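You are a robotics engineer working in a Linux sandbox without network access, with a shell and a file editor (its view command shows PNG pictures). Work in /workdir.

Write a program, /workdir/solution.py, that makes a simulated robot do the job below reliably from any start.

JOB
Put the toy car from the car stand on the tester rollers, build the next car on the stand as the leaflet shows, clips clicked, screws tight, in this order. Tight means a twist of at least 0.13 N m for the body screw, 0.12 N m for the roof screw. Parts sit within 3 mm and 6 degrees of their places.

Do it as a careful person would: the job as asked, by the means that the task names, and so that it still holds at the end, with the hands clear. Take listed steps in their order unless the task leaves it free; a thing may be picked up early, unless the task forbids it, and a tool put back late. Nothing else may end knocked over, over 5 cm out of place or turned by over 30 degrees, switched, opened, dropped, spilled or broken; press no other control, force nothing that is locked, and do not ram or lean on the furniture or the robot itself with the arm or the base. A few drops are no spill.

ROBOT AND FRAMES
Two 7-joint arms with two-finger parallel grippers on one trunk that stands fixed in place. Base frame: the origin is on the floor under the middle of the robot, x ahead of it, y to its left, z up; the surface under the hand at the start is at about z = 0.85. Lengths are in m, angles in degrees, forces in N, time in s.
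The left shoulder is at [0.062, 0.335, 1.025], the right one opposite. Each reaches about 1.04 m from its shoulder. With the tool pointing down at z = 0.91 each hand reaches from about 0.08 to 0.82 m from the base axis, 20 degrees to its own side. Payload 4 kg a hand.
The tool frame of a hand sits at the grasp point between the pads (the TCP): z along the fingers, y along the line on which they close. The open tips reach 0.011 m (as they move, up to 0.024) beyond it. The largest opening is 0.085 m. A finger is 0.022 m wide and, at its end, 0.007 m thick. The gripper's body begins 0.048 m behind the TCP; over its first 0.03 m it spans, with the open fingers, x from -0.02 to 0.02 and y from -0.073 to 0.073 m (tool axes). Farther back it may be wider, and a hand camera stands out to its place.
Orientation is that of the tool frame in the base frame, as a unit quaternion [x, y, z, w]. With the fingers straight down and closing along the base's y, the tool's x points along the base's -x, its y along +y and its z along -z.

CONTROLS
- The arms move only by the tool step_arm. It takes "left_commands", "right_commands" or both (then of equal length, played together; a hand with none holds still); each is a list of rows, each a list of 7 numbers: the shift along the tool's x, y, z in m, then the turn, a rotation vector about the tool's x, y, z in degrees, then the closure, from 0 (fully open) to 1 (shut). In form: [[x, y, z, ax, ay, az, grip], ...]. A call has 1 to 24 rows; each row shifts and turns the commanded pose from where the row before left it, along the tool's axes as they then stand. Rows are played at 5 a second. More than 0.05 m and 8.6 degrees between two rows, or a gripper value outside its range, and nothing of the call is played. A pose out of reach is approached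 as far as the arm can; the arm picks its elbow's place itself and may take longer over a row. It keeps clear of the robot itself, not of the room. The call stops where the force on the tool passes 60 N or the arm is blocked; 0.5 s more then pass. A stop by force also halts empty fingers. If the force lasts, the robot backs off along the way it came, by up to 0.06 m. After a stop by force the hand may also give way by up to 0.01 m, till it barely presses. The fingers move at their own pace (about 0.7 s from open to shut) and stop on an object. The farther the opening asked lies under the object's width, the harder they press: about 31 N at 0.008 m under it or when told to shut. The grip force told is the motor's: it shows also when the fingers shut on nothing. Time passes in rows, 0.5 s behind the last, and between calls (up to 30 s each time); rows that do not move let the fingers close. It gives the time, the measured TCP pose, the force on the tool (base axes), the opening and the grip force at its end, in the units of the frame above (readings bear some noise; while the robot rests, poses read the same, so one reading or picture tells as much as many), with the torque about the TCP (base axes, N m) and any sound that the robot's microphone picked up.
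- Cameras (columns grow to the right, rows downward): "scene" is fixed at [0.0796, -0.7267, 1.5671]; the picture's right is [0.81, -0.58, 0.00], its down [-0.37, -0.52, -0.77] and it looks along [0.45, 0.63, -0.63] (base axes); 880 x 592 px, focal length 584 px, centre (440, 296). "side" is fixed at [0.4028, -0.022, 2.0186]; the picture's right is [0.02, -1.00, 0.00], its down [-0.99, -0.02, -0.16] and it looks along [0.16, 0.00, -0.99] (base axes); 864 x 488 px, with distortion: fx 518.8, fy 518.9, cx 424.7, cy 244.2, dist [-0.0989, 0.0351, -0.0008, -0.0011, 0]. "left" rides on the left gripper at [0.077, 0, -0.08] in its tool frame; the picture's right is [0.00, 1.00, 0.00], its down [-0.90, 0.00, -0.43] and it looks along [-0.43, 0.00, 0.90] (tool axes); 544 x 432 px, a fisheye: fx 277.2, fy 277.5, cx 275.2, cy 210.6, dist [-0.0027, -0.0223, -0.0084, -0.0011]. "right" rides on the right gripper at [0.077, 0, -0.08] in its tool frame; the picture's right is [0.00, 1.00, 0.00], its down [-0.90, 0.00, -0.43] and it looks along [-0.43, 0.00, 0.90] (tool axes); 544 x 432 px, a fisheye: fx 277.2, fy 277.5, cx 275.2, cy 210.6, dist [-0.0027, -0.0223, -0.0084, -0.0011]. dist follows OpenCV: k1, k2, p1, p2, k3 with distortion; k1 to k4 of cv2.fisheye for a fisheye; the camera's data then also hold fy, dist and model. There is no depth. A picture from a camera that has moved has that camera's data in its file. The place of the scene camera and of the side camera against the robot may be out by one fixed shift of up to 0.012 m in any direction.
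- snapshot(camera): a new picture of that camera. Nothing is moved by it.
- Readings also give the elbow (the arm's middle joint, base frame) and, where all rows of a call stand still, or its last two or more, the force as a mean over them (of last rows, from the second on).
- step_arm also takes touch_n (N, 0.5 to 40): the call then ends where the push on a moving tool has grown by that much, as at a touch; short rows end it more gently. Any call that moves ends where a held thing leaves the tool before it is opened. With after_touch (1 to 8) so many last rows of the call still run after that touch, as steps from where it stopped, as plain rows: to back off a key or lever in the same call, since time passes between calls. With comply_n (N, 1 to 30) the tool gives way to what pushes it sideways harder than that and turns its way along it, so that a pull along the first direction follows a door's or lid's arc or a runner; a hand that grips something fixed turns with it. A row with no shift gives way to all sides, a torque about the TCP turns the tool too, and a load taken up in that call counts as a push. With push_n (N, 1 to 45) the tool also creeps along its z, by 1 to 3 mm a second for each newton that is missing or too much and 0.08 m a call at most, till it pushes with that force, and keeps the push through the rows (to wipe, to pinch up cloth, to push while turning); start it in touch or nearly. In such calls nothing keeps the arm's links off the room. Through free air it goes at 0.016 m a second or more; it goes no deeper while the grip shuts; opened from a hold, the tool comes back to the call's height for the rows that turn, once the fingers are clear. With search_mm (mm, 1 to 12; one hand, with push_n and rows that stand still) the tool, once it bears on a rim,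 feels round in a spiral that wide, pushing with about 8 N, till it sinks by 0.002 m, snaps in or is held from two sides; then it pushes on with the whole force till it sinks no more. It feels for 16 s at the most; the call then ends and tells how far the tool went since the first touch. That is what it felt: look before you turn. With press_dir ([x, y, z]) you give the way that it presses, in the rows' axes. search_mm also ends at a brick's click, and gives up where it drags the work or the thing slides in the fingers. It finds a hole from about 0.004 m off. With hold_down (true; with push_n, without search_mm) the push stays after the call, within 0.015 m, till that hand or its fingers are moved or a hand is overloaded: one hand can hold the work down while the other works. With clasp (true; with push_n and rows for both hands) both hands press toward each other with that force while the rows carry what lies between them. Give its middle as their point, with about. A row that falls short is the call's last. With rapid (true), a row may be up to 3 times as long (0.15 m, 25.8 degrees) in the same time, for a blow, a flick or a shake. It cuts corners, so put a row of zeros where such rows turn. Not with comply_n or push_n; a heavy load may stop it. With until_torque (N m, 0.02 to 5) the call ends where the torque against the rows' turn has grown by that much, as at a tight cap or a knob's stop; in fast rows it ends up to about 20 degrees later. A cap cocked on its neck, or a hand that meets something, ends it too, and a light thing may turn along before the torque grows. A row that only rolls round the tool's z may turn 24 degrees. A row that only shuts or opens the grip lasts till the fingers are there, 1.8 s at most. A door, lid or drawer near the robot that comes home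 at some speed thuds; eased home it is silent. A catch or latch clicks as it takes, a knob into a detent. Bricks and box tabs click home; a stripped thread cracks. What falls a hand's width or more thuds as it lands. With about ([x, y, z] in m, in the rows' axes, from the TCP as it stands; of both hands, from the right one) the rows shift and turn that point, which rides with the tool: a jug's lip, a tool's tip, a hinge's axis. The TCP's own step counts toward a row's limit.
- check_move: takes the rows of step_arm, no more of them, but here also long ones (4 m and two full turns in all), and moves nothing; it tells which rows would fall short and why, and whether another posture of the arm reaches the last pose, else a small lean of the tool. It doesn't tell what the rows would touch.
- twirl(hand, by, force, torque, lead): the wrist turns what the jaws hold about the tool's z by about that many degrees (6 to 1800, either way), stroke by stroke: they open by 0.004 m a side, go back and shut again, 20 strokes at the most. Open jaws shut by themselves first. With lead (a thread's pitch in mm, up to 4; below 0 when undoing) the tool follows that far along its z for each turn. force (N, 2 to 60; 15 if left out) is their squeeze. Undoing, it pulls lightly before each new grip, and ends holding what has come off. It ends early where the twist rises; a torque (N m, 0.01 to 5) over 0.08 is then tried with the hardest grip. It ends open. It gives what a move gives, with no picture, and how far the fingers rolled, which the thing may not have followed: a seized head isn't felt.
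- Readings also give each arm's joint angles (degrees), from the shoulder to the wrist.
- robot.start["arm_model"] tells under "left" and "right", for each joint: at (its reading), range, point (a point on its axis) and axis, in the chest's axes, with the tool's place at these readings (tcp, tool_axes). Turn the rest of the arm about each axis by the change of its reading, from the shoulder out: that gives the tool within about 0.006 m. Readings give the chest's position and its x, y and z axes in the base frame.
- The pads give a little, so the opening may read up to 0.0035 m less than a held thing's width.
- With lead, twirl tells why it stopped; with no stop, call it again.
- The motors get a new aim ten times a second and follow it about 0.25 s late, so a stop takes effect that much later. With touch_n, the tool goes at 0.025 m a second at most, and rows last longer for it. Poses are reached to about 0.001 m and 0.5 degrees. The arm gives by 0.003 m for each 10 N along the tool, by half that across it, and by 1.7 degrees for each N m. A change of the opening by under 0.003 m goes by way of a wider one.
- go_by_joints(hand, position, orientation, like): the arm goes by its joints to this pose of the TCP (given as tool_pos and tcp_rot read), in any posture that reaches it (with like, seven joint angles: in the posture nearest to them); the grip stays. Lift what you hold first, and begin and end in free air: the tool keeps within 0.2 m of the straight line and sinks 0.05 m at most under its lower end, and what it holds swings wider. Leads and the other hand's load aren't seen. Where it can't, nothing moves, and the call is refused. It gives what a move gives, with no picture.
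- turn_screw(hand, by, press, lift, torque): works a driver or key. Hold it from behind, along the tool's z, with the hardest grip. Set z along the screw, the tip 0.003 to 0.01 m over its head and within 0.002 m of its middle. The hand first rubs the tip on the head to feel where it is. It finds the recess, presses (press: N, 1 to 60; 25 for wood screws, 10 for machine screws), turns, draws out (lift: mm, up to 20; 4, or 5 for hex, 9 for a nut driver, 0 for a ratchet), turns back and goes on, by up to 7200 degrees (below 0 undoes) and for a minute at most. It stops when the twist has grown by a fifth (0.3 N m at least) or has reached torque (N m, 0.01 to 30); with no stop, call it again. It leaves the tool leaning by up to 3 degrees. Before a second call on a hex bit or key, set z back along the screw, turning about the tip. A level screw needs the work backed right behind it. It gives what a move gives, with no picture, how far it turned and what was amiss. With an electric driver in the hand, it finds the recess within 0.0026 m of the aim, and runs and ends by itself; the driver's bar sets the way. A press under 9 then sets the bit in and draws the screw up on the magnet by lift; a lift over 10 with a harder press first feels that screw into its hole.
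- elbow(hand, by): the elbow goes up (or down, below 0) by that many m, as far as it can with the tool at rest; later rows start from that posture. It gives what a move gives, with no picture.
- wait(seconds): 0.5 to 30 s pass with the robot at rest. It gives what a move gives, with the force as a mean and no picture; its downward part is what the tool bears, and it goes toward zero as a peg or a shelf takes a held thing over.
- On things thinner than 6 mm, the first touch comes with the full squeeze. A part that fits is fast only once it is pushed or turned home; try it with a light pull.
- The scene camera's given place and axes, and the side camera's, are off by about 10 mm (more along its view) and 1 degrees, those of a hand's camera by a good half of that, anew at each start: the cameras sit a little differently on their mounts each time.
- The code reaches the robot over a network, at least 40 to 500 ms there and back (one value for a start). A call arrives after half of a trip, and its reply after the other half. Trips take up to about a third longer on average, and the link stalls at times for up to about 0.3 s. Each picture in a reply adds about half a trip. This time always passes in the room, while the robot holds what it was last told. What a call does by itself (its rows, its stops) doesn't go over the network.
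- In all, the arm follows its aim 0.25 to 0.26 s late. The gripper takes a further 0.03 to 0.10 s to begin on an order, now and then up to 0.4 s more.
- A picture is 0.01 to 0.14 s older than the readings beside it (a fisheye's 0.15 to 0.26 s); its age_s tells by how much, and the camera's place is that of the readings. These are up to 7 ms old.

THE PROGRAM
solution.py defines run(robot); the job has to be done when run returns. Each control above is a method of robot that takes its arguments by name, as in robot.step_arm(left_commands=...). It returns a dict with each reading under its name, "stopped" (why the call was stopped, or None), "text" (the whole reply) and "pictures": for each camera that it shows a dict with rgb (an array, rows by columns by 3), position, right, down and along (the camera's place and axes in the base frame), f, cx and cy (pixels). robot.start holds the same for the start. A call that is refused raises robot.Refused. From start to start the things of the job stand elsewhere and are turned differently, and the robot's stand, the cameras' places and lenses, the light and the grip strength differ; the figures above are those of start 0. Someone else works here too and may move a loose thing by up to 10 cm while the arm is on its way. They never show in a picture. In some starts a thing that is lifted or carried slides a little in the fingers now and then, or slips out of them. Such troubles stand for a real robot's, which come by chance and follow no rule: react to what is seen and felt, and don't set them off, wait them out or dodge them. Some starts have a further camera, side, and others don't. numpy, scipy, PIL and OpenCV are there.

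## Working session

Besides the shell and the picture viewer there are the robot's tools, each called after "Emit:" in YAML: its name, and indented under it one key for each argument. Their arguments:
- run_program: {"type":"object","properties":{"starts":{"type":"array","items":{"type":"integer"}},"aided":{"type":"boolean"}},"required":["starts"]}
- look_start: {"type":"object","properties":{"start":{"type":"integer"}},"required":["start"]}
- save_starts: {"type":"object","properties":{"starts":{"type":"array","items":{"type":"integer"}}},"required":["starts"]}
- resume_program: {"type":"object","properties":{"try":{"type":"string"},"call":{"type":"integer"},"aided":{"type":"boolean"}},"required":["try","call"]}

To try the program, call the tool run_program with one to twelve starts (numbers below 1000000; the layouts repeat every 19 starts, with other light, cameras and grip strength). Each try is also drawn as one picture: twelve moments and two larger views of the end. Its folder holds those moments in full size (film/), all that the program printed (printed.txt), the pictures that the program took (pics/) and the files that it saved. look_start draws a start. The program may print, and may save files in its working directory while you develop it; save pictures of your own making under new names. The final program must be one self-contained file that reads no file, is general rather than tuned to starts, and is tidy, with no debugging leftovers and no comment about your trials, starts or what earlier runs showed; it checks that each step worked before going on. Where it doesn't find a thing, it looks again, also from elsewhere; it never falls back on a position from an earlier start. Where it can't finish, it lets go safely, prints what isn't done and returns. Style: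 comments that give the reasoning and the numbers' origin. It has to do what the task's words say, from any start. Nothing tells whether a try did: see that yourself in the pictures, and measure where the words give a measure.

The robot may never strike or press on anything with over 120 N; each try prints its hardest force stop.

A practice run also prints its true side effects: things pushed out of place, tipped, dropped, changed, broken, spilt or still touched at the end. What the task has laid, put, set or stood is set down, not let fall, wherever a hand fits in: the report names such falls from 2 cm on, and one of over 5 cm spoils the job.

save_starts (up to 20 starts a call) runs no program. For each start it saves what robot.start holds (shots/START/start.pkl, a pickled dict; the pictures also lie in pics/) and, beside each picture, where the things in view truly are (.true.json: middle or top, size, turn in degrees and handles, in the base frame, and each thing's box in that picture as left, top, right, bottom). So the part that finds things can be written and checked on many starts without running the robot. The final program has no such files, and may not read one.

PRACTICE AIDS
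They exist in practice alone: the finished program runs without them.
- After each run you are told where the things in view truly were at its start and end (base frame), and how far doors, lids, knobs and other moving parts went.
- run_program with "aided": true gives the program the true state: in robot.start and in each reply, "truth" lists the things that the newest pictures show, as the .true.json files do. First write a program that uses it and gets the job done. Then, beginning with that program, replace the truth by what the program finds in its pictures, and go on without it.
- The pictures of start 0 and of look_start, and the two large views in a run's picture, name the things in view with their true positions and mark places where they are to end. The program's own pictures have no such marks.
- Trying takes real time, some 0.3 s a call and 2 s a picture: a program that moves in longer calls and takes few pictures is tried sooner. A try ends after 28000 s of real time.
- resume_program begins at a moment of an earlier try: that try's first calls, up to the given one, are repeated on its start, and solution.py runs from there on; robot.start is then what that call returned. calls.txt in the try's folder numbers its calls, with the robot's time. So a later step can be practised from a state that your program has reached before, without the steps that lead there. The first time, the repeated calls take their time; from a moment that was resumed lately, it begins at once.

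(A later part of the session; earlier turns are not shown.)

```bash
cd /workdir; cat dev/src/10_geometry.py dev/src/20_shapes.py
```

```text
import functools
import itertools

import cv2
import numpy as np
from scipy.optimize import least_squares
from scipy.spatial.transform import Rotation

MM = 0.001
UP = np.array([0.0, 0.0, 1.0])


# ----------------------------------------------------------------------------
# Poses are 4 x 4 matrices, in metres.
# ----------------------------------------------------------------------------

def turn(vector):
    """The rotation matrix of a rotation vector given in degrees."""
    return Rotation.from_rotvec(np.radians(vector)).as_matrix()


def turn_vector(rot):
    return np.degrees(Rotation.from_matrix(rot).as_rotvec())


def frame(point=(0, 0, 0), rot=None, yaw=0.0):
    pose = np.eye(4)
    pose[:3, :3] = turn([0, 0, yaw]) if rot is None else rot
    pose[:3, 3] = point
    return pose


def offset(x=0.0, y=0.0, z=0.0, yaw=0.0):
    """A pose given in millimetres and degrees."""
    return frame(np.array([x, y, z]) * MM, yaw=yaw)


def inverse(pose):
    return frame(-pose[:3, :3].T @ pose[:3, 3], pose[:3, :3].T)


def apply(pose, points):
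    return np.asarray(points, float) @ pose[:3, :3].T + pose[:3, 3]


def shifted(pose, shift):
    return frame(pose[:3, 3] + shift, pose[:3, :3])


def raised(pose, height):
    return shifted(pose, UP * height)


def yaw_of(pose):
    return np.degrees(np.arctan2(pose[1, 0] - pose[0, 1], pose[0, 0] + pose[1, 1]))


def tilt_of(pose):
    return np.degrees(np.arccos(np.clip(pose[2, 2], -1, 1)))


def wrap(angle, period=360.0):
    return (angle + period / 2) % period - period / 2


def unit(vectors):
    return vectors / (np.linalg.norm(vectors, axis=-1, keepdims=True) + 1e-12)


def flat_distance(a, b):
    return np.hypot(a[0] - b[0], a[1] - b[1])


class Shape:
    """A thing's outline, in millimetres in its own frame.

    boxes: (x0, x1, y0, y1, z0, z1). rods: (axis, centre, radius, from, to),
    the centre given in the two other coordinates. marks: lines of points that
    show on the surface. cores: boxes that only hide what lies behind them.
    """

    STEP = 2 * MM  # between edge samples: some 4 pixels in a close view

    def __init__(self, boxes=(), rods=(), marks=(), cores=()):
        self.boxes = np.array([*boxes, *cores], float).reshape(-1, 3, 2) * MM
        self.rods = [(axis, np.array(centre) * MM, radius * MM, low * MM, high * MM)
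                     for axis, centre, radius, low, high in rods]
        lines = [np.array(mark, float) * MM for mark in marks]
        self.hulls = [np.array(list(itertools.product(*box))) for box in self.boxes]
        for corners in self.hulls[:len(boxes)]:
            lines += [corners[[i, i | bit]] for i in range(8) for bit in (1, 2, 4) if not i & bit]
        for axis, centre, radius, low, high in rods:
            rims = [np.array(circle(axis, centre, radius, end)) * MM for end in (low, high)]
            lines += rims
            self.hulls.append(np.vstack(rims))
        samples = [self._sample(line) for line in lines] or [(np.zeros((0, 3)),) * 2]
        self.points, self.tangents = (np.vstack(part) for part in zip(*samples))
        self.corners = np.vstack(self.hulls or lines)
        self.low, self.high = self.corners.min(0), self.corners.max(0)
        self.middle = (self.low + self.high) / 2
        self.radius = np.linalg.norm(self.high - self.low) / 2

    def _sample(self, line):
        legs = np.diff(line, axis=0)
        ends = np.cumsum(np.linalg.norm(legs, axis=1))
        count = max(1, int(round(ends[-1] / self.STEP)))
        at = (np.arange(count) + 0.5) * ends[-1] / count
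        leg = np.searchsorted(ends, at)
        return line[leg + 1] - unit(legs[leg]) * (ends[leg] - at)[:, None], unit(legs[leg])

    def edges(self, eye):
        """Edge samples and their tangents, with the rods' flanks as seen from eye."""
        points, tangents = [self.points], [self.tangents]
        for axis, centre, radius, low, high in self.rods:
            away = np.delete(eye, axis) - centre
            share = radius / max(np.linalg.norm(away), radius)
            along, across = unit(away), unit(np.array([-away[1], away[0]]))
            for side in (-1, 1):
                foot = centre + radius * (share * along + side * np.sqrt(1 - share ** 2) * across)
                flank = self._sample(np.array([np.insert(foot, axis, end) for end in (low, high)]))
                points.append(flank[0])
                tangents.append(flank[1])
        return np.vstack(points), np.vstack(tangents)

    def distance(self, points):
        """From each point to the solid; below 0 inside it."""
        gaps = [np.maximum(box[:, 0] - points, points - box[:, 1]) for box in self.boxes]
        for axis, centre, radius, low, high in self.rods:
            across = np.linalg.norm(np.delete(points, axis, axis=1) - centre, axis=1) - radius
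            gaps.append(np.stack([across, np.maximum(low - points[:, axis], points[:, axis] - high)], 1))
        return np.min([np.linalg.norm(np.maximum(gap, 0), axis=1) + np.minimum(gap.max(1), 0) for gap in gaps], 0)

    def filling(self, step, inset=0.0):
        """Points that fill the solid, at most step apart, out to inset under its surface."""
        def spaced(low, high):
            margin = min(inset, (high - low) / 3)
            return np.linspace(low + margin, high - margin, int(np.ceil((high - low) / step)) + 1)

        points = [point for box in self.boxes for point in itertools.product(*(spaced(*side) for side in box))]
        for axis, centre, radius, low, high in self.rods:
            angles = np.linspace(0, 2 * np.pi, max(4, int(2 * np.pi * radius / step)), endpoint=False)
            ring = centre + max(radius - inset, 0) * np.stack([np.cos(angles), np.sin(angles)], 1)
            points += [np.insert(spot, axis, level) for spot in ring for level in spaced(low, high)]
        return np.array(points)

    def hides(self, eye, points, skin=0.15 * MM):
        """Which of the points the solid, shrunk by skin, hides from eye."""
        ray = points - eye
        ray[np.abs(ray) < 1e-9] = 1e-9
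        near = (self.boxes[:, :, 0] + skin - eye) / ray[:, None]
        far = (self.boxes[:, :, 1] - skin - eye) / ray[:, None]
        enter, leave = np.minimum(near, far).max(2), np.maximum(near, far).min(2)
        hidden = ((enter < leave) & (enter < 1) & (leave > 0)).any(1)
        for axis, centre, radius, low, high in self.rods:
            start, way = np.delete(eye, axis) - centre, np.delete(ray, axis, axis=1)
            a, b = (way * way).sum(1), way @ start
            root = np.sqrt(np.maximum(b * b - a * (start @ start - (radius - skin) ** 2), 0))
            near = (low + skin - eye[axis]) / ray[:, axis]
            far = (high - skin - eye[axis]) / ray[:, axis]
            enter = np.maximum((-b - root) / a, np.minimum(near, far))
            leave = np.minimum((-b + root) / a, np.maximum(near, far))
            hidden |= (enter < leave) & (enter < 1) & (leave > 0)
        return hidden


def circle(axis, centre, radius, level):
    angles = np.linspace(0, 2 * np.pi, 25)
    return [np.insert(np.array(centre) + radius * np.array([np.cos(a), np.sin(a)]), axis, level)
            for a in angles]


def block(width, length, low, high, x=0.0, y=0.0):
    return (x - width / 2, x + width / 2, y - length / 2, y + length / 2, low, high)


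def lifted(marks, y, z):
    return [np.array(mark) + (0, y, z) for mark in marks]


def outline(width, length, z, x=0.0, y=0.0):
    return [(x + i * width / 2, y + j * length / 2, z)
            for i, j in ((-1, -1), (1, -1), (1, 1), (-1, 1), (-1, -1))]


# ----------------------------------------------------------------------------
# The things of the job, measured in calibrated close-up pictures. Each frame
# has its origin under the middle of the thing, y to the car's rear, z up.
# ----------------------------------------------------------------------------

DECK = 5.3  # the chassis's top face, on which the parts sit
PEG_TOP = 14.0
FRONT_POST, REAR_POST = -28.9, 65.9
PEGS = {"front axle": (0, -48.3), "dashboard": (0, -11.8), "horn": (0, 1.0),
        "left seat": (13.2, 19.5), "right seat": (-13.2, 19.5), "motor axle": (0, 47.3)}
PEG_SIZES = {"front axle": (10, 5), "dashboard": (21.5, 4), "horn": (14, 5),
             "left seat": (6.5, 6.5), "right seat": (6.5, 6.5), "motor axle": (18, 3.5)}

CHASSIS = Shape(
    boxes=[*(block(*PEG_SIZES[name], DECK, PEG_TOP, *PEGS[name]) for name in PEGS),
           block(3, 39.3, 2, 13.5, 27.5, 1.5), block(3, 39.3, 2, 13.5, -27.5, 1.5),
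           block(15, 55.3, 0, 2, 33, 1.6), block(15, 55.3, 0, 2, -33, 1.6)],
    rods=[(2, (0, FRONT_POST), 4.2, DECK, 28), (2, (0, REAR_POST), 4.2, DECK, 28)],
    marks=[*([(x, -62, DECK), (x, 71, DECK)] for x in (-25.3, 25.3)),
           *([(-18, y, 2), (18, y, 2)] for y in (-82.4, 82.4))],
    cores=[block(50, 133, 0, DECK, 0, 4.5), block(50, 164, 0, 2)])

STAND = Shape(
    boxes=[block(50, 4, -4, 7, 0, 88.3), block(50, 4, -4, 7, 0, -88.3),
           block(2, 28, -4, 4, 43.3), block(2, 28, -4, 4, -43.3)],
    marks=[*([(x, -86, 0), (x, 86, 0)] for x in (-25, 25)),
           *([(25 * i, 14 * j, 0), (42 * i, 14 * j, 0)] for i in (-1, 1) for j in (-1, 1))],
    cores=[block(50, 172, -4, 0), block(84, 28, -4, 0)])


def axle_shape(width, length, height, y):
    return Shape(boxes=[block(width, length, 0, height)],
                 rods=[(0, (y, 4), 17, 31, 41), (0, (y, 4), 17, -41, -31)])


MOTOR_AXLE = axle_shape(36, 22, 20, 4)
FRONT_AXLE = axle_shape(30, 14, 18, 0)
HORN = Shape(boxes=[block(30, 12, 0, 16)])
BALLAST = Shape(rods=[(2, (0, 0), 9.5, 0, 16)], marks=[circle(2, (0, 0), 5.5, 16)])
SEAT = Shape(boxes=[block(19, 20, 0, 18), block(19, 5, 18, 35, 0, 7.5)])
DASHBOARD = Shape(boxes=[block(44, 9, 0, 35)], rods=[(1, (12, 27.5), 7, 6, 8.5)])
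SCREW = Shape(rods=[(2, (0, 0), 7.5, 17, 28), (2, (0, 0), 2.4, 0.5, 17)])

ROOF_MARKS = [*([(x, -15, 7), (x, 15, 7)] for x in (-28.3, 28.3)),
              *([(-21, y, 7), (21, y, 7)] for y in (-22.6, 22.6)),
              *([(-14, y - 6.5, 7), (0, y, 7), (14, y - 6.5, 7)] for y in (-7.7, -4.9)),
              circle(2, (0, 6.4), 3.3, 7)]
ROOF = Shape(marks=ROOF_MARKS, cores=[block(56.6, 45, 4.5, 7), block(56.6, 30, 0, 7)])

# The body is rounded, so only its windows, cabin roof and screw holes give true edges.
BOSS_TOP, CABIN_TOP = 37.5, 51.0
ROOF_PLACE = (0, 18.2, 47.0)
BODY_MARKS = [[(-24, -18, 36.6), (24, -18, 36.6)], [(-24, 50.6, 37), (24, 50.6, 37)],
              *(circle(2, (0, y), 3.3, BOSS_TOP) for y in (FRONT_POST, REAR_POST))]
BODY_CORES = [block(80, 130, 0, 24), block(56, 162, 0, 20), block(58, 130, 24, 35.5, 0, 6),
              block(51, 45.5, 36, CABIN_TOP, 0, 15.9)]
BODY = Shape(marks=[*BODY_MARKS, outline(51, 45.5, CABIN_TOP, 0, 15.9), circle(2, (0, 24.6), 3.3, CABIN_TOP)],
             cores=BODY_CORES)
CAR = Shape(marks=[*BODY_MARKS[:2], *lifted(ROOF_MARKS[:-1], *ROOF_PLACE[1:])],
            cores=[*BODY_CORES, block(56.6, 45, 48, 54, 0, ROOF_PLACE[1])])

# The tester's frame lies on the bench, with its control box toward -y.
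ROLLER_TOP = 49.0
TESTER_WALLS = [block(14, 194, 0, 61, x) for x in (-57.5, 57.5)]
TESTER_BOX = block(126, 80, 0, 35, 0, -140)
TESTER = Shape(marks=[*(outline(14, 194, 61, x) for x in (-57.5, 57.5)),
                      *([(-48, y, 45), (48, y, 45)] for y in (-73, -25.5, 25.5, 73))],
               cores=[*TESTER_WALLS, TESTER_BOX])
DRIVER = Shape(rods=[(2, (0, 0), 18, 60, 190)])
```

```bash
cd /workdir; cat dev/src/30_vision.py dev/src/35_calibration.py dev/src/37_finding.py
```

```text
# ----------------------------------------------------------------------------
# Pictures, and fitting a shape's edges to them.
# ----------------------------------------------------------------------------

# The hand camera's nominal place in the tool frame (its axes: right, down, along).
CAMERA = frame([0.077, 0, -0.08], turn([0, -25.5, 0]) @ turn([0, 0, 90]))


def finger_reach(width):
    """How far the tips stand beyond the TCP: 11 mm open, 24 mm shut, on a 57 mm link."""
    return 0.024 - 0.057 + np.sqrt(0.057 ** 2 - ((width - 0.012) / 2) ** 2)


def hand_shape(width):
    """The fingers and, roughly, the linkage behind them, as far as they block the view."""
    inner, tip = width / 2 / MM, finger_reach(width) / MM
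    return Shape(cores=[(-12, 12, inner, inner + 14, tip - 45, tip),
                        (-12, 12, -inner - 14, -inner, tip - 45, tip),
                        (-20, 20, inner - 6, inner + 36, -70, tip - 38),
                        (-20, 20, -inner - 36, 6 - inner, -70, tip - 38),
                        (-22, 22, -75, 75, -150, -40)])


# Hue in degrees, saturation and value, each from low to high, once the light's cast is taken out.
COLOURS = {"red": ((-10, 8), (0.33, 1), (0.3, 2)),
           "brown": ((9, 24), (0.3, 0.65), (0.08, 0.8)),
           "orange": ((15, 28), (0.5, 1), (0.3, 2)),
           "tan": ((33, 50), (0.18, 0.37), (0.15, 2)),
           "yellow": ((41, 60), (0.45, 1), (0.3, 2)),
           "green": ((128, 155), (0.33, 0.7), (0.15, 2)),
           "teal": ((175, 202), (0.28, 0.6), (0.15, 0.75)),
           "blue": ((199, 222), (0.52, 1), (0.25, 2)),
           "dark": ((-360, 360), (0, 0.3), (0, 0.33)),
           "grey": ((-360, 360), (0, 0.19), (0, 2))}


class View:
    """One picture of a hand's fisheye camera."""

    def __init__(self, picture, tcp, width, mount):
        # The camera's axes are told with more digits than the tool's quaternion.
        axes = np.array([picture["right"], picture["down"], picture["along"]], float).T
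        self.tool = frame(tcp, Rotation.from_matrix(axes).as_matrix() @ CAMERA[:3, :3].T)
        self.nominal = self.tool @ CAMERA
        self.focal = np.array([picture["f"], picture.get("fy", picture["f"])])
        self.centre = np.array([picture["cx"], picture["cy"]])
        self.lens = np.array(picture["dist"], float)[:4]
        self.rgb = np.asarray(picture["rgb"])[:, :, :3]
        self.size = np.array(self.rgb.shape[1::-1])
        self.hand = hand_shape(width)
        self.tone = cv2.GaussianBlur(self.rgb.astype(np.float32) / 255, (0, 0), 0.6)
        self.maps = {}
        self.mount(mount)

    def mount(self, error):
        """Set the camera's true place, given the error of its mount."""
        self.pose = self.nominal @ error
        self.eye = self.pose[:3, 3]

    def _bend(self, angle):
        k, square = self.lens, angle * angle
        return 1 + square * (k[0] + square * (k[1] + square * (k[2] + square * k[3])))

    def project(self, points):
        local = (points - self.eye) @ self.pose[:3, :3]
        radius = np.hypot(local[..., 0], local[..., 1]) + 1e-12
        angle = np.minimum(np.arctan2(radius, local[..., 2]), 1.4)
        return local[..., :2] * (angle * self._bend(angle) / radius)[..., None] * self.focal + self.centre

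    def local_rays(self, pixels):
        plane = (np.asarray(pixels, float) - self.centre) / self.focal
        bent = np.linalg.norm(plane, axis=-1) + 1e-12
        angle = bent
        for _ in range(6):
            angle = np.minimum(bent / self._bend(angle), 1.4)
        return np.concatenate([plane * (np.sin(angle) / bent)[..., None], np.cos(angle)[..., None]], -1)

    def on_level(self, pixels, z):
        """Where the pixels' rays meet the level z."""
        rays = self.local_rays(pixels) @ self.pose[:3, :3].T
        return self.eye + rays * ((z - self.eye[2]) / np.minimum(rays[..., 2], -0.05))[..., None]

    def in_frame(self, pixels):
        # The fisheye's image circle ends about one radian off its axis.
        return (((pixels > 4) & (pixels < self.size - 5)).all(-1)
                & (np.linalg.norm((pixels - self.centre) / self.focal, axis=-1) < 0.97))

    def sees(self, points, others=()):
        """Which points are in the picture and hidden neither by the hand nor by the others."""
        points = np.atleast_2d(points)
        seen = self.in_frame(self.project(points))
        for shape, pose in [(self.hand, self.tool), *others]:
            back = inverse(pose)
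            seen &= ~shape.hides(apply(back, self.eye), apply(back, points))
        return seen

    def edges(self, shape, pose, others=()):
        """The shape's visible edge samples: points, their pixels, and normals in the picture."""
        points, tangents = shape.edges(apply(inverse(pose), self.eye))
        points, tangents = apply(pose, points), tangents @ pose[:3, :3].T
        pixels = self.project(points)
        along = self.project(points + tangents * MM) - pixels
        scale = self.focal[0] * MM / np.linalg.norm(points - self.eye, axis=1)
        # An edge seen end-on has no direction in the picture.
        keep = self.sees(points, [(shape, pose), *others]) & (np.linalg.norm(along, axis=1) > 0.3 * scale)
        return points[keep], pixels[keep], unit(along[keep])[:, ::-1] * [1, -1]

    def read(self, image, pixels):
        grid = pixels.reshape(-1, pixels.shape[-2], 2).astype(np.float32)
        values = cv2.remap(image, grid[..., 0], grid[..., 1], cv2.INTER_LINEAR,
                           borderMode=cv2.BORDER_REPLICATE)
        return values.reshape(pixels.shape[:-1] + image.shape[2:])

    def clear(self):
        """1 where a pixel shows the room, 0 where it shows the hand or lies outside the image circle."""
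        pixels = np.stack(np.meshgrid(*(np.arange(4, side, 8) for side in self.size)), -1)
        points = apply(self.pose, 0.2 * self.local_rays(pixels)).reshape(-1, 3)
        seen = cv2.erode(self.sees(points).reshape(pixels.shape[:2]).astype(np.float32), np.ones((3, 3)))
        return cv2.resize(seen, tuple(self.size))

    def hsv(self):
        # Most of what is in view is grey or white, which gives the cast. Burnt-out white has none.
        brightest, dimmest = self.tone.max(2), self.tone.min(2)
        grey = self.tone[(brightest > 0.25) & (brightest < 0.95) & (dimmest > 0.75 * brightest)]
        cast = np.median(grey / grey.mean(1, keepdims=True), 0) if len(grey) else np.ones(3)
        share = np.clip((1 - dimmest) / 0.2, 0, 1)[..., None]
        hsv = cv2.cvtColor((self.tone / cast ** share).astype(np.float32), cv2.COLOR_RGB2HSV)
        hsv[..., 0] = wrap(hsv[..., 0] - 120) + 120
        return hsv

    def likeness(self, colour):
        """How well each pixel has the colour, 0 to 1."""
        if colour not in self.maps:
            low, high = np.array(COLOURS[colour], np.float32).T
            inside = np.minimum(self.hsv - low, high - self.hsv) / np.float32([6, 0.08, 0.12])
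            likeness = np.clip(inside + 1, 0, 1).prod(2)
            if colour == "grey":
                # Grey and white things show only by being lighter or darker than their ground.
                shade = cv2.cvtColor(self.rgb, cv2.COLOR_RGB2GRAY)
                ratio = (shade + np.float32(20)) / (cv2.medianBlur(shade, 51) + np.float32(20))
                likeness *= cv2.dilate(np.clip(np.abs(np.log(ratio)) / 0.2, 0, 1), np.ones((2, 2)))
            self.maps[colour] = likeness
        return self.maps[colour]

    def contrast(self, pixels, normals, reach):
        """Edge strength across each sample, every half pixel out to reach."""
        steps = np.arange(-2 * reach - 1, 2 * reach + 2) / 2
        line = pixels[:, None] + steps[:, None] * normals[:, None]
        aside = normals[:, None, ::-1] * [1, -1]
        profile = sum(self.read(self.tone, line + k * aside) for k in (-1, 0, 1)) / 3
        slope = np.linalg.norm(profile[:, 2:] - profile[:, :-2], axis=2)
        # Dark parts have faint edges; scale by the local brightness, the same along a profile.
        return steps[1:-1], slope / np.sqrt(profile.mean((1, 2)) + 0.05)[:, None]


FAINT_EDGE = 0.03  # contrast per pixel that stands clear of the cameras' grain


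def find_edges(view, pixels, normals, reach):
    """For each sample, the offset in pixels to the best edge nearby, and how clear that is."""
    steps, strength = view.contrast(pixels, normals, reach + 1)
    peak = (strength[:, 1:-1] >= strength[:, :-2]) & (strength[:, 1:-1] > strength[:, 2:])
    merit = peak * np.sqrt(strength[:, 1:-1]) * np.exp(-0.5 * (steps[1:-1] / (0.7 * reach)) ** 2)
    rows, best = np.arange(len(pixels)), merit.argmax(1)
    before, at, after = (strength[rows, best + k] for k in range(3))
    fraction = 0.25 * (before - after) / np.minimum(before - 2 * at + after, -1e-6)
    clear = peak[rows, best] * at ** 2 / (at ** 2 + FAINT_EDGE ** 2)
    return steps[best + 1] + np.clip(fraction, -0.25, 0.25), clear


def fit(shape, pose, views, slack, reaches=(5, 3, 2, 2), others=(), axes=np.eye(3), prior=None):
    """Refine a pose until the shape's edges lie on edges in the views.

    slack: how far it may stray from prior (default: the first pose), in mm
    along and degrees about axes. Returns the pose and the share of the
    visible edges that were found, 0 to 1.
    """
    prior = pose if prior is None else prior
    stiffness = 1 / (np.array(slack, float) * np.repeat([MM, np.pi / 180], 3)) ** 2
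    quality = 0.0
    for reach in reaches:
        middle = apply(pose, shape.middle)
        rows, offsets, weights = [], [], []
        for view in views:
            points, pixels, normals = view.edges(shape, pose, others)
            if len(points) < 3:
                continue
            shift, clear = find_edges(view, pixels, normals, reach)
            pull = np.stack([((view.project(points + axis * 1e-4) - pixels) * normals).sum(1)
                             for axis in np.eye(3)], 1) / 1e-4
            rows.append(np.hstack([pull @ axes, np.cross(points - middle, pull) @ axes]))
            offsets.append(shift)
            weights.append(clear)
        if not rows:
            return pose, 0.0
        rows, offsets, weights = np.vstack(rows), np.concatenate(offsets), np.concatenate(weights)
        strayed = np.concatenate([(middle - apply(prior, shape.middle)) @ axes,
                                  np.radians(turn_vector(pose[:3, :3] @ prior[:3, :3].T)) @ axes])
        step = np.zeros(6)
        for scale in np.array([0.8, 0.5, 0.35, 0.3]) * reach:
            # Neighbouring samples share their errors, so each counts as one pixel uncertain.
            robust = weights / (1 + ((offsets - rows @ step) / scale) ** 2) ** 2
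            step = np.linalg.solve((rows.T * robust) @ rows + np.diag(stiffness),
                                   (rows.T * robust) @ offsets - stiffness * strayed)
        spin = turn(np.degrees(axes @ step[3:]))
        pose = frame(middle + axes @ step[:3] + spin @ (pose[:3, 3] - middle), spin @ pose[:3, :3])
        quality = float(np.mean(weights * np.exp(-0.5 * ((offsets - rows @ step) / 0.8) ** 2)))
    return pose, quality



# ----------------------------------------------------------------------------
# The hand cameras sit up to about 12 mm and 1 degree off their told places,
# far more than the parts' play. Spots seen from several poses give the error.
# ----------------------------------------------------------------------------

BENCH = 0.85


def level_grid(middle, half, cell):
    """The x and y of a square grid's cells; x runs along the rows."""
    steps = np.arange(-half, half, cell)
    return np.stack(np.meshgrid(middle[0] + steps, middle[1] + steps), -1)


def at_height(flat, z):
    return np.concatenate([flat, np.full(flat.shape[:-1] + (1,), z)], -1)


def landmarks(view):
    """SIFT spots of the view, redrawn as from straight above so that all views look alike."""
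    cell, coarse, level = 0.8 * MM, 8, BENCH + 15 * MM
    middle = (view.on_level(view.centre, level) + view.eye) / 2
    grid = at_height(level_grid(middle, 0.32, cell), level)
    picture = view.read(cv2.cvtColor(view.rgb, cv2.COLOR_RGB2GRAY), view.project(grid))
    few = grid[::coarse, ::coarse]
    seen = view.sees(few.reshape(-1, 3)).reshape(few.shape[:2]).astype(np.uint8)
    seen = cv2.resize(cv2.erode(seen, np.ones((3, 3))), picture.shape[::-1], interpolation=cv2.INTER_NEAREST)
    sift = cv2.SIFT_create(1500, contrastThreshold=0.02, enable_precise_upscale=True)
    # Large blobs have no sharp middle.
    spots, codes = sift.compute(picture, [spot for spot in sift.detect(picture, seen) if spot.size < 12])
    if len(spots) < 2:
        return None
    points = grid[0, 0] + at_height(np.array([spot.pt for spot in spots]) * cell, 0.0)
    return points, view.local_rays(view.project(points)), codes


def calibrate(views):
    """The mount's error that makes matched rays meet, and how many pairs then do."""
    marks = [landmarks(view) for view in views]
    pairs = []
    for i, j in itertools.combinations([k for k, mark in enumerate(marks) if mark], 2):
        for best, second in cv2.BFMatcher().knnMatch(marks[i][2], marks[j][2], k=2):
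            a, b = best.queryIdx, best.trainIdx
            if best.distance < 0.7 * second.distance and flat_distance(marks[i][0][a], marks[j][0][b]) < 0.05:
                pairs.append((i, j, marks[i][1][a], marks[j][1][b]))
    if len(pairs) < 50:
        return np.eye(4), 0
    first, second, rays_a, rays_b = map(np.array, zip(*pairs))
    nominal = np.array([view.nominal for view in views])

    def misses(x):
        """How far each pair of rays is from sharing a plane, in pixels."""
        poses = nominal @ frame(x[:3] * MM, turn(x[3:]))
        a = np.einsum("nij,nj->ni", poses[first, :3, :3], rays_a)
        b = np.einsum("nij,nj->ni", poses[second, :3, :3], rays_b)
        base = unit(poses[second, :3, 3] - poses[first, :3, 3])
        spread = np.sqrt((np.cross(base, a) ** 2 + np.cross(base, b) ** 2).sum(1))
        return (np.cross(a, b) * base).sum(1) / spread * views[0].focal[0]

    x = np.zeros(6)
    for scale in (4.0, 0.4):
        x = least_squares(misses, x, loss="cauchy", f_scale=scale, x_scale=[1, 1, 1, 0.2, 0.2, 0.2]).x
    return frame(x[:3] * MM, turn(x[3:])), int((np.abs(misses(x)) < 0.5).sum())


# ----------------------------------------------------------------------------
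# Finding a thing: where its colour shows from all sides, how it would have to
# lie to fill that space, and whether its edges are there.
# ----------------------------------------------------------------------------

def consensus(views, colour, points):
    """How well the views agree that the points have the colour, 0 to 1."""
    total, weight = 0.0, 0.4  # so that one far view alone cannot be sure
    for view in views:
        pixels = view.project(points)
        trust = view.read(view.clear, pixels) * 0.25 / np.linalg.norm(points - view.eye, axis=-1)
        total, weight = total + trust * view.read(view.likeness(colour), pixels), weight + trust
    return total / weight


def best_views(views, point, count):
    """The nearest views that show the point."""
    showing = [view for view in views if view.read(view.clear, view.project(point[None])) > 0.5]
    return sorted(showing, key=lambda view: np.linalg.norm(view.eye - point))[:count]


def blobs(kind, views, middle, reach):
    """Places within reach of middle where a patch of the kind's colour and size stands out."""
    size = np.sqrt(np.prod(np.ptp(kind.skin, axis=0)[:2]) + (10 * MM) ** 2)
    cell = size / 6
    grid = level_grid(middle, reach, cell)
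    heights = BENCH + np.linspace(*kind.levels, 3) * MM + kind.skin[:, 2].mean()
    agreed = np.max([consensus(views, kind.colour, at_height(grid, z)) for z in heights], 0).astype(np.float32)
    response = cv2.GaussianBlur(agreed, (0, 0), 1.6) - 0.6 * cv2.GaussianBlur(agreed, (0, 0), 7)
    peaks = (response == cv2.dilate(response, np.ones((5, 5)))) & (response > 0.12)
    return grid[peaks][np.argsort(-response[peaks])]


def attitudes(kind, views, spot, rests):
    """The poses near a spot that best fill the space of the kind's colour, best first."""
    radius = np.linalg.norm(kind.skin - kind.shape.middle, axis=1).max()
    cell = max(1.5 * MM, radius / 24)
    play = np.arange(-8, 9) if radius > 0.04 else np.arange(-5, 6)
    half = cell * (np.ceil(radius / cell) + play[-1] + 1)
    flat = level_grid(spot, half, cell)
    floor = BENCH + kind.levels[0] * MM
    lifts = np.arange(int(np.ceil(np.ptp(kind.levels) * MM / cell)) + 1)
    top = max(apply(rest, kind.skin)[:, 2].max() for rest in rests)
    space = np.array([consensus(views, kind.colour, at_height(flat, floor + k * cell))
                      for k in range(int(top / cell) + len(lifts) + 2)])
    shifts = np.array(list(itertools.product(play, play, lifts)))
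    strides = np.array([1, space.shape[2], space.shape[1] * space.shape[2]])
    found = []
    for rest in rests:
        round_about_z = kind.round and abs(rest[2, 2]) > 0.99
        scores, poses = [], []
        for yaw in [0] if round_about_z else np.arange(0, 360, 5 if radius > 0.04 else 10):
            pose = frame(yaw=yaw) @ rest
            cells = np.round((apply(pose, kind.skin) + (half, half, 0)) / cell).astype(int)
            filled = space.ravel()[(shifts @ strides)[:, None] + cells @ strides].mean(1)
            scores.append(filled.max())
            poses.append(shifted(pose, np.array([*spot, floor]) + cell * shifts[filled.argmax()]))
        scores = np.array(scores)
        summits = (scores >= np.roll(scores, 1)) & (scores >= np.roll(scores, -1))
        found += [(scores[k], poses[k]) for k in np.flatnonzero(summits)]
    return sorted(found, key=lambda entry: -entry[0])


def likely(kind, pose, views, quality):
    """One figure for a fitted pose, 0 to 1: its edges and its colour both have to be there."""
    return quality * np.sqrt(consensus(views, kind.colour, apply(pose, kind.skin)).mean())


def find(kind, views, middle, reach, rests, others=()):
    """Poses of things of this kind with their scores, best first. others are known (shape, pose)."""
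    found = []
    spots = [spot for spot in blobs(kind, views, middle, reach)
             if all(shape.distance(apply(inverse(pose), [[*spot, apply(pose, shape.middle)[2]]]))[0] > 3 * MM
                    for shape, pose in others)]
    for spot in spots[:24 if kind.colour == "grey" else 6]:
        near = best_views(views, np.array([*spot, BENCH + np.mean(kind.levels) * MM + kind.shape.middle[2]]), 5)
        if len(near) < 2:
            continue
        beside = [(shape, pose) for shape, pose in others if flat_distance(pose[:3, 3], spot) < shape.radius + 0.06]
        guesses = attitudes(kind, near, spot, rests)
        results = []
        for filled, pose in guesses[:4 + len(rests)]:
            if filled > max(0.25, 0.8 * guesses[0][0]):
                reaches = (8, 5, 4, 3, 2, 2) if kind.shape.radius > 0.04 else (4, 3, 2, 2)
                pose, quality = fit(kind.shape, pose, near, (5, 5, 4, kind.tilt, kind.tilt, 10), reaches, beside)
                results.append((likely(kind, pose, near, quality), pose))
        if results:
            found.append(max(results, key=lambda entry: entry[0]))
    distinct = []
    for score, pose in sorted(found, key=lambda entry: -entry[0]):
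        centre = apply(pose, kind.shape.middle)
        if all(flat_distance(centre, apply(other, kind.shape.middle)) > 12 * MM for _, other in distinct):
            distinct.append((score, pose))
    return distinct
```

```bash
cd /workdir; cat dev/src/40_arm.py dev/hook.py dev/x0.py dev/x1.py dev/mk.sh; cat dev/vdev.py dev/t2.py
```

```text
# ----------------------------------------------------------------------------
# Moving an arm.
# ----------------------------------------------------------------------------

FULL_OPENING = 0.085
WRIST = 0.31  # from the TCP back to the wrist's centre (arm_model)
UPPER_ARM, FOREARM = 0.421, 0.314
STRETCH = 0.722  # shoulder to wrist: 0.735 with the elbow straight, less a margin
POINTING_DOWN = np.diag([-1.0, 1.0, -1.0])


class Trouble(Exception):
    """A step went wrong; the caller looks again or gives up."""


def hand_pose(point, yaw, lean=0.0):
    """The tool pointing down, turned by yaw, then leaning its tips toward its camera's side."""
    return frame(point, turn([0, 0, yaw]) @ POINTING_DOWN @ turn([0, lean, 0]))


def lean_and_yaw(pose):
    """Split a tool's orientation into a lean (a level rotation vector) and a yaw."""
    axis = np.cross(-UP, pose[:3, 2])
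    lean = unit(axis) * np.degrees(np.arctan2(np.linalg.norm(axis), -pose[2, 2]))
    return lean, yaw_of(turn(-lean) @ pose[:3, :3] @ POINTING_DOWN)


class Arm:
    def __init__(self, robot, side):
        self.robot, self.side = robot, side
        self.sign = 1 if side == "left" else -1
        self.shoulder = np.array([0.062, 0.335 * self.sign, 1.025])
        self.reply = robot.start
        self.aim = self.tool  # the commanded pose, which rows are counted from
        self.closure = 0.0
        self.mount = np.eye(4)
        self.heard = ""

    @property
    def tool(self):
        return frame(self.reply[self.side + "_tool_pos"],
                     Rotation.from_quat(self.reply[self.side + "_tcp_rot"]).as_matrix())

    @property
    def width(self):
        return self.reply[self.side + "_gripper_width"]

    def call(self, control, **arguments):
        reply = getattr(self.robot, control)(**arguments)
        self.heard += " ".join(line for line in reply["text"].splitlines() if line.startswith("heard"))
        if self.side + "_tool_pos" in reply:
            self.reply = reply
        return reply

    def roll(self, pose):
        """The tool's yaw against the arm's heading, 0 to 360: the last joint's ends lie at both."""
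        wrist = pose[:3, 3] - WRIST * pose[:3, 2] - self.shoulder
        return (lean_and_yaw(pose)[1] - np.degrees(np.arctan2(wrist[1], wrist[0]))) % 360

    def stretch(self, pose):
        return np.linalg.norm(pose[:3, 3] - WRIST * pose[:3, 2] - self.shoulder)

    def bend(self, pose):
        """The angle between forearm and tool with the elbow up; the joint ends at 120 degrees."""
        line = pose[:3, 3] - WRIST * pose[:3, 2] - self.shoulder
        length = np.linalg.norm(line)
        cosine = np.clip((length ** 2 + FOREARM ** 2 - UPPER_ARM ** 2) / (2 * length * FOREARM), -1, 1)
        forearm = turn(unit(np.cross(UP, line)) * np.degrees(np.arccos(cosine))) @ unit(line)
        return np.degrees(np.arccos(np.clip(forearm @ pose[:3, 2], -1, 1)))

    def reaches(self, pose):
        return 0.3 < self.stretch(pose) < STRETCH and 20 < self.roll(pose) < 340 and self.bend(pose) < 112

    def _path(self, goals, step):
        """Rows through the goals, eased at both ends, never rolling across the last joint's gap."""
        knots = []
        for pose in [self.aim, *goals]:
            lean, yaw = lean_and_yaw(pose)
            heading = wrap(yaw - self.roll(pose))
            knots.append([*pose[:3, 3], *lean, heading + self.roll(pose)])
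        knots = np.array(knots)
        legs = np.diff(knots, axis=0)
        # Rows may hold 50 mm and 8.6 degrees.
        cost = np.maximum(np.linalg.norm(legs[:, :3], axis=1) / step, np.linalg.norm(legs[:, 3:], axis=1) / 8)
        marks = np.concatenate([[0], np.cumsum(cost + 1e-6)])
        pace = np.ones(int(np.ceil(marks[-1])))
        if step > 0.005 and marks[-1] > 1:
            pace = np.concatenate([[0.5], pace[1:], [0.5, 0.2]])
        at = np.cumsum(pace) / pace.sum() * marks[-1]
        rows = np.stack([np.interp(at, marks, column) for column in knots.T], 1)
        return [frame(row[:3], turn(row[3:6]) @ hand_pose(row[:3], row[6])[:3, :3]) for row in rows]

    def _play(self, poses, **options):
        """Play absolute poses as rows. Returns whether something stopped them."""
        for first in range(0, len(poses), 24):
            chain = [self.aim, *poses[first:first + 24]]
            steps = [inverse(a) @ b for a, b in zip(chain, chain[1:])]
            rows = [[*map(float, s[:3, 3]), *map(float, turn_vector(s[:3, :3])), self.closure] for s in steps]
            reply = self.call("step_arm", **{self.side + "_commands": rows}, **options)
            self.aim = chain[-1]
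            if "out of reach" in reply["text"]:
                self.aim = self.tool
                raise Trouble("a pose is out of reach")
            if reply["stopped"]:
                self.aim = self._stopping_place(chain)
                return True
        return False

    def _stopping_place(self, chain):
        """After a stop the commanded pose lies on the rows' line, as far along as the tool got."""
        tool = self.tool
        between = [frame(a[:3, 3] + share * (b - a)[:3, 3],
                         a[:3, :3] @ turn(share * turn_vector(a[:3, :3].T @ b[:3, :3])))
                   for a, b in zip(chain, chain[1:]) for share in np.linspace(0, 1, 11)]
        misses = [np.linalg.norm((pose - tool)[:3] * [0.1, 0.1, 0.1, 1]) for pose in between]
        return between[int(np.argmin(misses))] if min(misses) < 3 * MM else tool

    def move(self, *goals, step=0.045, **options):
        """Move through the goals. Returns whether a touch stopped the move."""
        stopped = self._play(self._path(goals, step), **options)
        if stopped and not options:
            raise Trouble("the hand met something")
        return stopped

    def travel(self, goal, height, step=0.045):
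        """Go to a pose by way of a safe height."""
        way = [raised(pose, max(0.0, height - pose[2, 3])) for pose in (self.aim, goal)]
        self.move(*way, goal, step=step)

    def rise(self, height):
        self.move(raised(self.aim, height), step=0.015)

    def feel(self, shift, force, step=0.002):
        """Move slowly until the push has grown by force. Returns whether it has."""
        return self.move(shifted(self.aim, shift), step=step, touch_n=force)

    def settle(self, goal, within=0.5 * MM, tries=3):
        """Reach a pose closely. The joints stick by about 1 mm; a dying wiggle frees them."""
        for _ in range(tries):
            wiggle = [frame(goal[:3, 3] + 1.2 * MM * size, goal[:3, :3] @ turn([0.3 * size] * 3))
                      for size in np.linspace(1, 0, 9) * (-1) ** np.arange(9)]
            if self._play(self._path([goal], 0.015) + wiggle):
                raise Trouble("the hand met something")
            tool = self.tool
            if flat_distance(tool[:3, 3], goal[:3, 3]) < within and abs(tool[2, 3] - goal[2, 3]) < 2 * within:
                return
            # Most of what is left is an offset of the commanded pose: count rows from there.
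            self.aim = frame(goal[:3, 3] + 0.75 * (tool - goal)[:3, 3],
                             turn(0.75 * turn_vector(tool[:3, :3] @ goal[:3, :3].T)) @ goal[:3, :3])

    def set_opening(self, width):
        """The opening for the moves to come."""
        self.closure = float(np.clip(1 - width / FULL_OPENING, 0, 1))

    def open_to(self, width):
        self.set_opening(width)
        self._play([self.aim])

    def look(self):
        reply = self.call("snapshot", camera=self.side)
        return View(reply["pictures"][self.side], self.tool[:3, 3], self.width, self.mount)

    def viewpoint(self, target, distance, yaw, slant=0.0):
        """The tool pose whose camera looks at target from distance, slant degrees off the plumb."""
        tool = hand_pose((0, 0, 0), yaw, 25.5 - slant)
        camera = tool @ CAMERA
        return shifted(tool, np.asarray(target) - distance * camera[:3, 2] - camera[:3, 3])


# ---- dev hooks: logging and picture saving
import pickle, time, re
np.set_printoptions(suppress=True,precision=1,linewidth=170)
LOG=open('log.txt','w');NCALL=[0];TRUTH={};T0=time.time()
def log(*a): print(*a,file=LOG,flush=True)
def pp(T): return f'{T[:3,3]*1000} y{yaw_of(T):.1f} t{tilt_of(T):.1f}'
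_call=Arm.call
def _logged(self,control,**k):
    o=_call(self,control,**k);NCALL[0]+=1
    if o.get('truth') and control=='snapshot':
        t=o['truth'];t=t['things'] if isinstance(t,dict) else t;TRUTH.clear()
        for x in t: TRUTH.setdefault(x['name'],[]).append(x)
    if control=='snapshot':
        T=self.tool;pic=dict(o['pictures'][k['camera']])
        pickle.dump(dict(pic=pic,pose=(T[:3,3],T[:3,:3]),width=self.width,mount=self.mount,truth=o.get('truth'),side=self.side),open(f'v{NCALL[0]:04d}.pkl','wb'))
        log(f'#{NCALL[0]} snap');return o
    extra=' '.join(l for l in o['text'].split('\n') if not l.startswith(('left_','right_','chest','clock','left joints','right joints')))
    extra=re.sub(r'stopped in row \d+ \((left|right) hand\): the force on the tool changed by as much as was asked; the commanded pose now lies on the row.s line, as far along as the tool got','TOUCH',extra)
    lean,yaw=lean_and_yaw(self.tool);s=self.side
    log(f"#{NCALL[0]} {s[0]}",'' if control=='step_arm' else control,{a:b for a,b in k.items() if 'commands' not in a and a!='hand'} or '',self.tool[:3,3]*1000,f'y{yaw:.1f}',lean[:2],'F',o[s+'_force'],'Tz',o[s+'_ft_torque'][2],'w',round(self.width*1000,1),o[s+'_grip_force'],extra)
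    return o
Arm.call=_logged
def show(*names):
    for n in names:
        for x in TRUTH.get(n,[]): log('  TRUE',n,x.get('centre'),x.get('yaw'),x.get('tilt'),x.get('foot_top_z'))
def mnt(t,r): return frame(CAMERA[:3,:3].T@np.array(t)/1000,turn(r))
def setup(robot,n):
    NCALL[0]=n
    L,R=Arm(robot,'left'),Arm(robot,'right');L.mount=mnt([4.75,5.5,-1.0],[-.21,-.17,.3]);R.mount=mnt([-.65,.16,-5.93],[-.46,.26,-.05])
    return L,R
STAND0=frame([0.6374,0.2917,0.8872],yaw=-35)
def gp(w,tipz,gy,x=0,y=0): return hand_pose([x*MM,y*MM,tipz*MM+finger_reach(w*MM)],gy)
def looks(A,shape,pose,name,yaws=(60,180,290)):
    vs=[];c=apply(pose,shape.middle);hd=np.degrees(np.arctan2(*(c-A.shoulder)[1::-1]))
    for i,(y,s) in enumerate(zip(yaws,(40,5,35))):
        g=A.viewpoint(c,0.16,hd+y,s)
        if A.stretch(g)>STRETCH: g=A.viewpoint(c,0.16,hd+y/6+20,s)
        if A.stretch(g)>STRETCH: continue
        A.travel(g,0.96);A.move(g);vs.append(A.look())
    T,q=fit(shape,pose,vs,(3,3,2,0.1,0.1,5));log('FIT',name,pp(T),round(q,2),'calls to',NCALL[0]);return T
def pick(A,T,grasp,w,opening,two=None):
    G=T@grasp;A.set_opening(opening*MM)
    A.travel(raised(G,0.03),0.96)
    if two:
        A.settle(raised(G,0.012));A.feel(-UP*(0.012-two[0]*MM),5);A.open_to(two[1]*MM);A.feel(-UP*two[0]*MM,5)
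    else:
        A.settle(raised(G,0.016));A.feel(-UP*0.016,5,0.004)
    A.open_to(0);v=A.look();A.rise(0.04)
    return inverse(v.tool)@T
def put(A,shape,hold,place,C,above,placed,force=8,press=15,release=4):
    G=C@place@inverse(hold)
    A.travel(raised(G,(above+12)*MM),0.965,0.035);A.settle(raised(G,(above+3)*MM),tries=1)
    v=A.look()
    C,q=fit(CHASSIS,C,[v],(2,2,0.2,0.05,0.05,1),others=[(shape,v.tool@hold),*[(s,C@p) for s,p in placed]])
    P,q2=fit(shape,v.tool@hold,[v],(1,0.1,0.2,0.1,2,1),axes=v.tool[:3,:3],reaches=(3,2,2))
    log('chassis',pp(C),round(q,2),'inhand shift',(inverse(v.tool)@P)[:3,3]*1000-hold[:3,3]*1000,round(q2,2))
    G=C@place@inverse(hold)
    for k,(dx,dy) in enumerate([(0,0),(0,1),(0,-1),(1,0),(-1,0),(0,2),(0,-2)]):
        A.settle(raised(C@offset(dx,dy)@place@inverse(hold),(above+3)*MM),0.4*MM)
        A.feel(-UP*(above+7)*MM,force,0.0015)
        e=(inverse(C@place)@A.tool@hold)[:3,3]*1000;log('  ERR',e)
        if e[2]<3: break
        A.rise(0.003)
    if press: A.feel(-UP*0.01,press,0.001);log('  ERR',(inverse(C@place)@A.tool@hold)[:3,3]*1000)
    A.look();A.open_to(A.width+release*MM);A.rise(0.05);A.look()
    return C
SURVEY={'left':[(0.40,0.26,0.28,45,0),(0.50,0.20,0.26,95,30),(0.60,0.22,0.27,150,25),(0.42,0.17,0.23,200,30),(0.33,0.10,0.26,255,15),(0.45,0.02,0.22,305,0),(0.42,-0.08,0.28,230,35),(0.47,0.07,0.2,150,5),(0.34,-0.03,0.25,70,35)],
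 'right':[(0.38,-0.40,0.26,45,0),(0.46,-0.36,0.27,95,30),(0.36,-0.30,0.22,150,10),(0.36,-0.24,0.27,200,30),(0.32,-0.16,0.25,255,15),(0.44,-0.16,0.22,305,5),(0.46,-0.02,0.28,230,35),(0.42,-0.2,0.2,150,5),(0.38,-0.12,0.25,70,35)]}
def dsurvey(A):
    vs=[]
    for x,y,d,roll,sl in SURVEY[A.side]:
        hd=np.degrees(np.arctan2(y-A.shoulder[1],x-A.shoulder[0]))
        g=A.viewpoint((x,y,0.86),d,hd+A.sign*roll,sl)
        A.move(g,g);A.move(g);vs.append(A.look())
    A.mount,n=calibrate(vs);log('MOUNT',A.side,np.round(CAMERA[:3,:3]@A.mount[:3,3]*1000,2).tolist(),np.round(turn_vector(A.mount[:3,:3]),2).tolist(),n)
def peek(A,c,d,yaw,sl,h=1.0):
    g=A.viewpoint(c,d,yaw,sl)
    if not A.reaches(g): log('noreach',c,yaw,A.stretch(g),A.roll(g));return
    A.travel(g,h);A.move(g);return A.look()
PARK={'left':hand_pose((0.3,0.55,1.15),120),'right':hand_pose((0.3,-0.55,1.15),-120)}
cd /workdir; cat dev/src/[1-4]*.py dev/hook.py dev/x0.py dev/x1.py dev/e1.py > solution.py
import glob,pickle,sys,os
_src=''.join(open(f).read() for f in sorted(glob.glob('/workdir/dev/src/*.py')))
exec(compile(_src,'src','exec'))
np.set_printoptions(suppress=True,precision=2,linewidth=170)
def mnt(t,r): return frame(CAMERA[:3,:3].T@np.array(t)/1000,turn(r))
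M0={'left':mnt([-9.48,.07,4.45],[-.41,-.29,-.66]),'right':mnt([-.45,.67,11.9],[-.33,-.37,.34])}
M10={'left':mnt([4.75,5.5,-1.0],[-.21,-.17,.3])}
M4={'left':mnt([-5.1,.6,12],[-.04,-.68,.2]),'right':mnt([-4.5,-1.95,-1],[.2,.18,-.15])}
def load(f,m=None):
    d=pickle.load(open('/workdir/runs/'+f+'.pkl','rb'));return View(d['pic'],d['pose'][0],d.get('width') or 0.085,m if m is not None else d['mount'])
def draw(v,items,sc=5,pad=15,gam=0.7,size=None,others=()):
    px=np.vstack([v.project(apply(p,s.corners)) for s,p in items])
    lo=np.maximum(px.min(0)-pad,0).astype(int);hi=np.minimum(px.max(0)+pad,v.size).astype(int)
    if (hi-lo<4).any(): return np.zeros((10,10,3),np.uint8)
    if size: sc=size/max(hi-lo)
    im=(255*(v.rgb[lo[1]:hi[1],lo[0]:hi[0],::-1]/255.)**gam).astype(np.uint8)
    im=cv2.resize(im,None,fx=sc,fy=sc,interpolation=cv2.INTER_CUBIC)
    for s,p in items:
        for q in v.edges(s,p,[*others,*[i for i in items if i[0] is not s]])[1]:
            cv2.circle(im,tuple(np.round(((q-lo+.5)*sc-.5)*8).astype(int)),8,(255,0,255),-1,cv2.LINE_AA,3)
    return im
def sheet(ims,cols,out='/workdir/dev/a.png'):
    H=max(i.shape[0] for i in ims);W=max(i.shape[1] for i in ims)
    ims=[np.pad(i,((0,H-i.shape[0]),(0,W-i.shape[1]),(0,0))) for i in ims]
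    while len(ims)%cols: ims.append(np.zeros_like(ims[0]))
    cv2.imwrite(out,np.vstack([np.hstack(ims[i:i+cols]) for i in range(0,len(ims),cols)]))
def pp(T): return f'{T[:3,3]*1000} yaw {yaw_of(T):.2f} tilt {tilt_of(T):.2f}'
def loadrun(run,side=None):
    out=[]
    for f in sorted(glob.glob(f'/workdir/runs/{run}/v*.pkl')):
        d=pickle.load(open(f,'rb'))
        if side and d['side']!=side: continue
        v=View(d['pic'],d['pose'][0],d['width'],d['mount']);v.side=d['side'];v.truth=d['truth'];v.file=f;out.append(v)
    return out
def pm(M): return f'{CAMERA[:3,:3]@M[:3,3]*1000} {turn_vector(M[:3,:3])}'
def survey(s,run='013'):
    MM_=pickle.load(open('/workdir/dev/mounts.pkl','rb'));vs=loadrun(f'{run}_start{s}')
    for v in vs: v.mount(MM_[s,v.side])
    return vs
def truths(vs):
    out={}
    for v in vs:
        t=v.truth
        if not t: continue
        for x in (t['things'] if isinstance(t,dict) else t):
            c=x.get('centre',x.get('top'));out[x['name'],tuple(c)]=x
    res={}
    for (n,c),x in out.items():
        res.setdefault(n,[]).append(frame([c[0],c[1],x['foot_top_z'][0] if 'foot_top_z' in x else c[2]],yaw=x.get('yaw',0)))
    return res
def nearest(vs,T,n=6,shape=None):
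    c=T[:3,3]+[0,0,0.01];ok=[v for v in vs if v.sees(c)[0]]
    return sorted(ok,key=lambda v:np.linalg.norm(v.eye-c))[:n]
exec(open('/workdir/dev/vdev.py').read())
import time
class K:
    def __init__(s,shape,colour,levels=(0,5),skin=None,tilt=0.1,round=False):
        s.shape,s.colour,s.levels,s.tilt,s.round=shape,colour,levels,tilt,round
        sk=skin or shape;s.skin=sk.filling(max(sk.radius/3.5,0.005),1.5*MM)
def rest(shape,*vec):
    R=turn(vec or (0,0,0));c=shape.corners@R.T;m=R@shape.middle;return frame([-m[0],-m[1],-c[:,2].min()],R)
KS={'body shell':K(BODY,'blue',(0,8)),'toy car':K(CAR,'blue',(34,46)),'roof panel':K(ROOF,'red',(0,18)),'motor axle':K(MOTOR_AXLE,'orange',(12,22),Shape(boxes=[block(36,22,0,20)])),
 'horn unit':K(HORN,'green'),'bucket seat':K(SEAT,'tan'),'dashboard':K(DASHBOARD,'brown',skin=Shape(boxes=[block(44,9,0,35)])),'body screw':K(SCREW,'yellow',round=True,skin=Shape(rods=[(2,(0,0),7.5,17,28)])),
 'chassis':K(CHASSIS,'dark',(0,16),tilt=5),'front axle':K(FRONT_AXLE,'grey',(12,22)),'ballast weight':K(BALLAST,'grey',round=True),'roof screw':K(SCREW,'grey',round=True,skin=Shape(rods=[(2,(0,0),7.5,17,28)]))}
if __name__=='__main__':
  for s in map(int,sys.argv[1:]):
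    V=survey(s);tr=truths(V);others=[];print('== start',s)
    for n,k in KS.items():
        t=time.time();r0=rest(k.shape) if 'axle' not in n else frame([0,0,0]);f=find(k,V,(0.5,-0.05),0.5,[r0],others);c=len(tr[n]);o=''
        for sc,T in f[:c+1]:
            E=min((inverse(G)@T for G in tr[n]),key=lambda E:np.linalg.norm(E[:3,3]))
            o+=f' | {sc:.2f} '+(f'e{np.round(E[:3,3]*1000,1)} y{yaw_of(E):.0f} t{tilt_of(T):.0f}' if np.linalg.norm(E[:3,3])<0.015 else f'@{np.round(T[:3,3]*1000)}')
        print(f'{n:15s}{time.time()-t:4.1f}s',o);others+=[(k.shape,T) for _,T in f[:c]]
```

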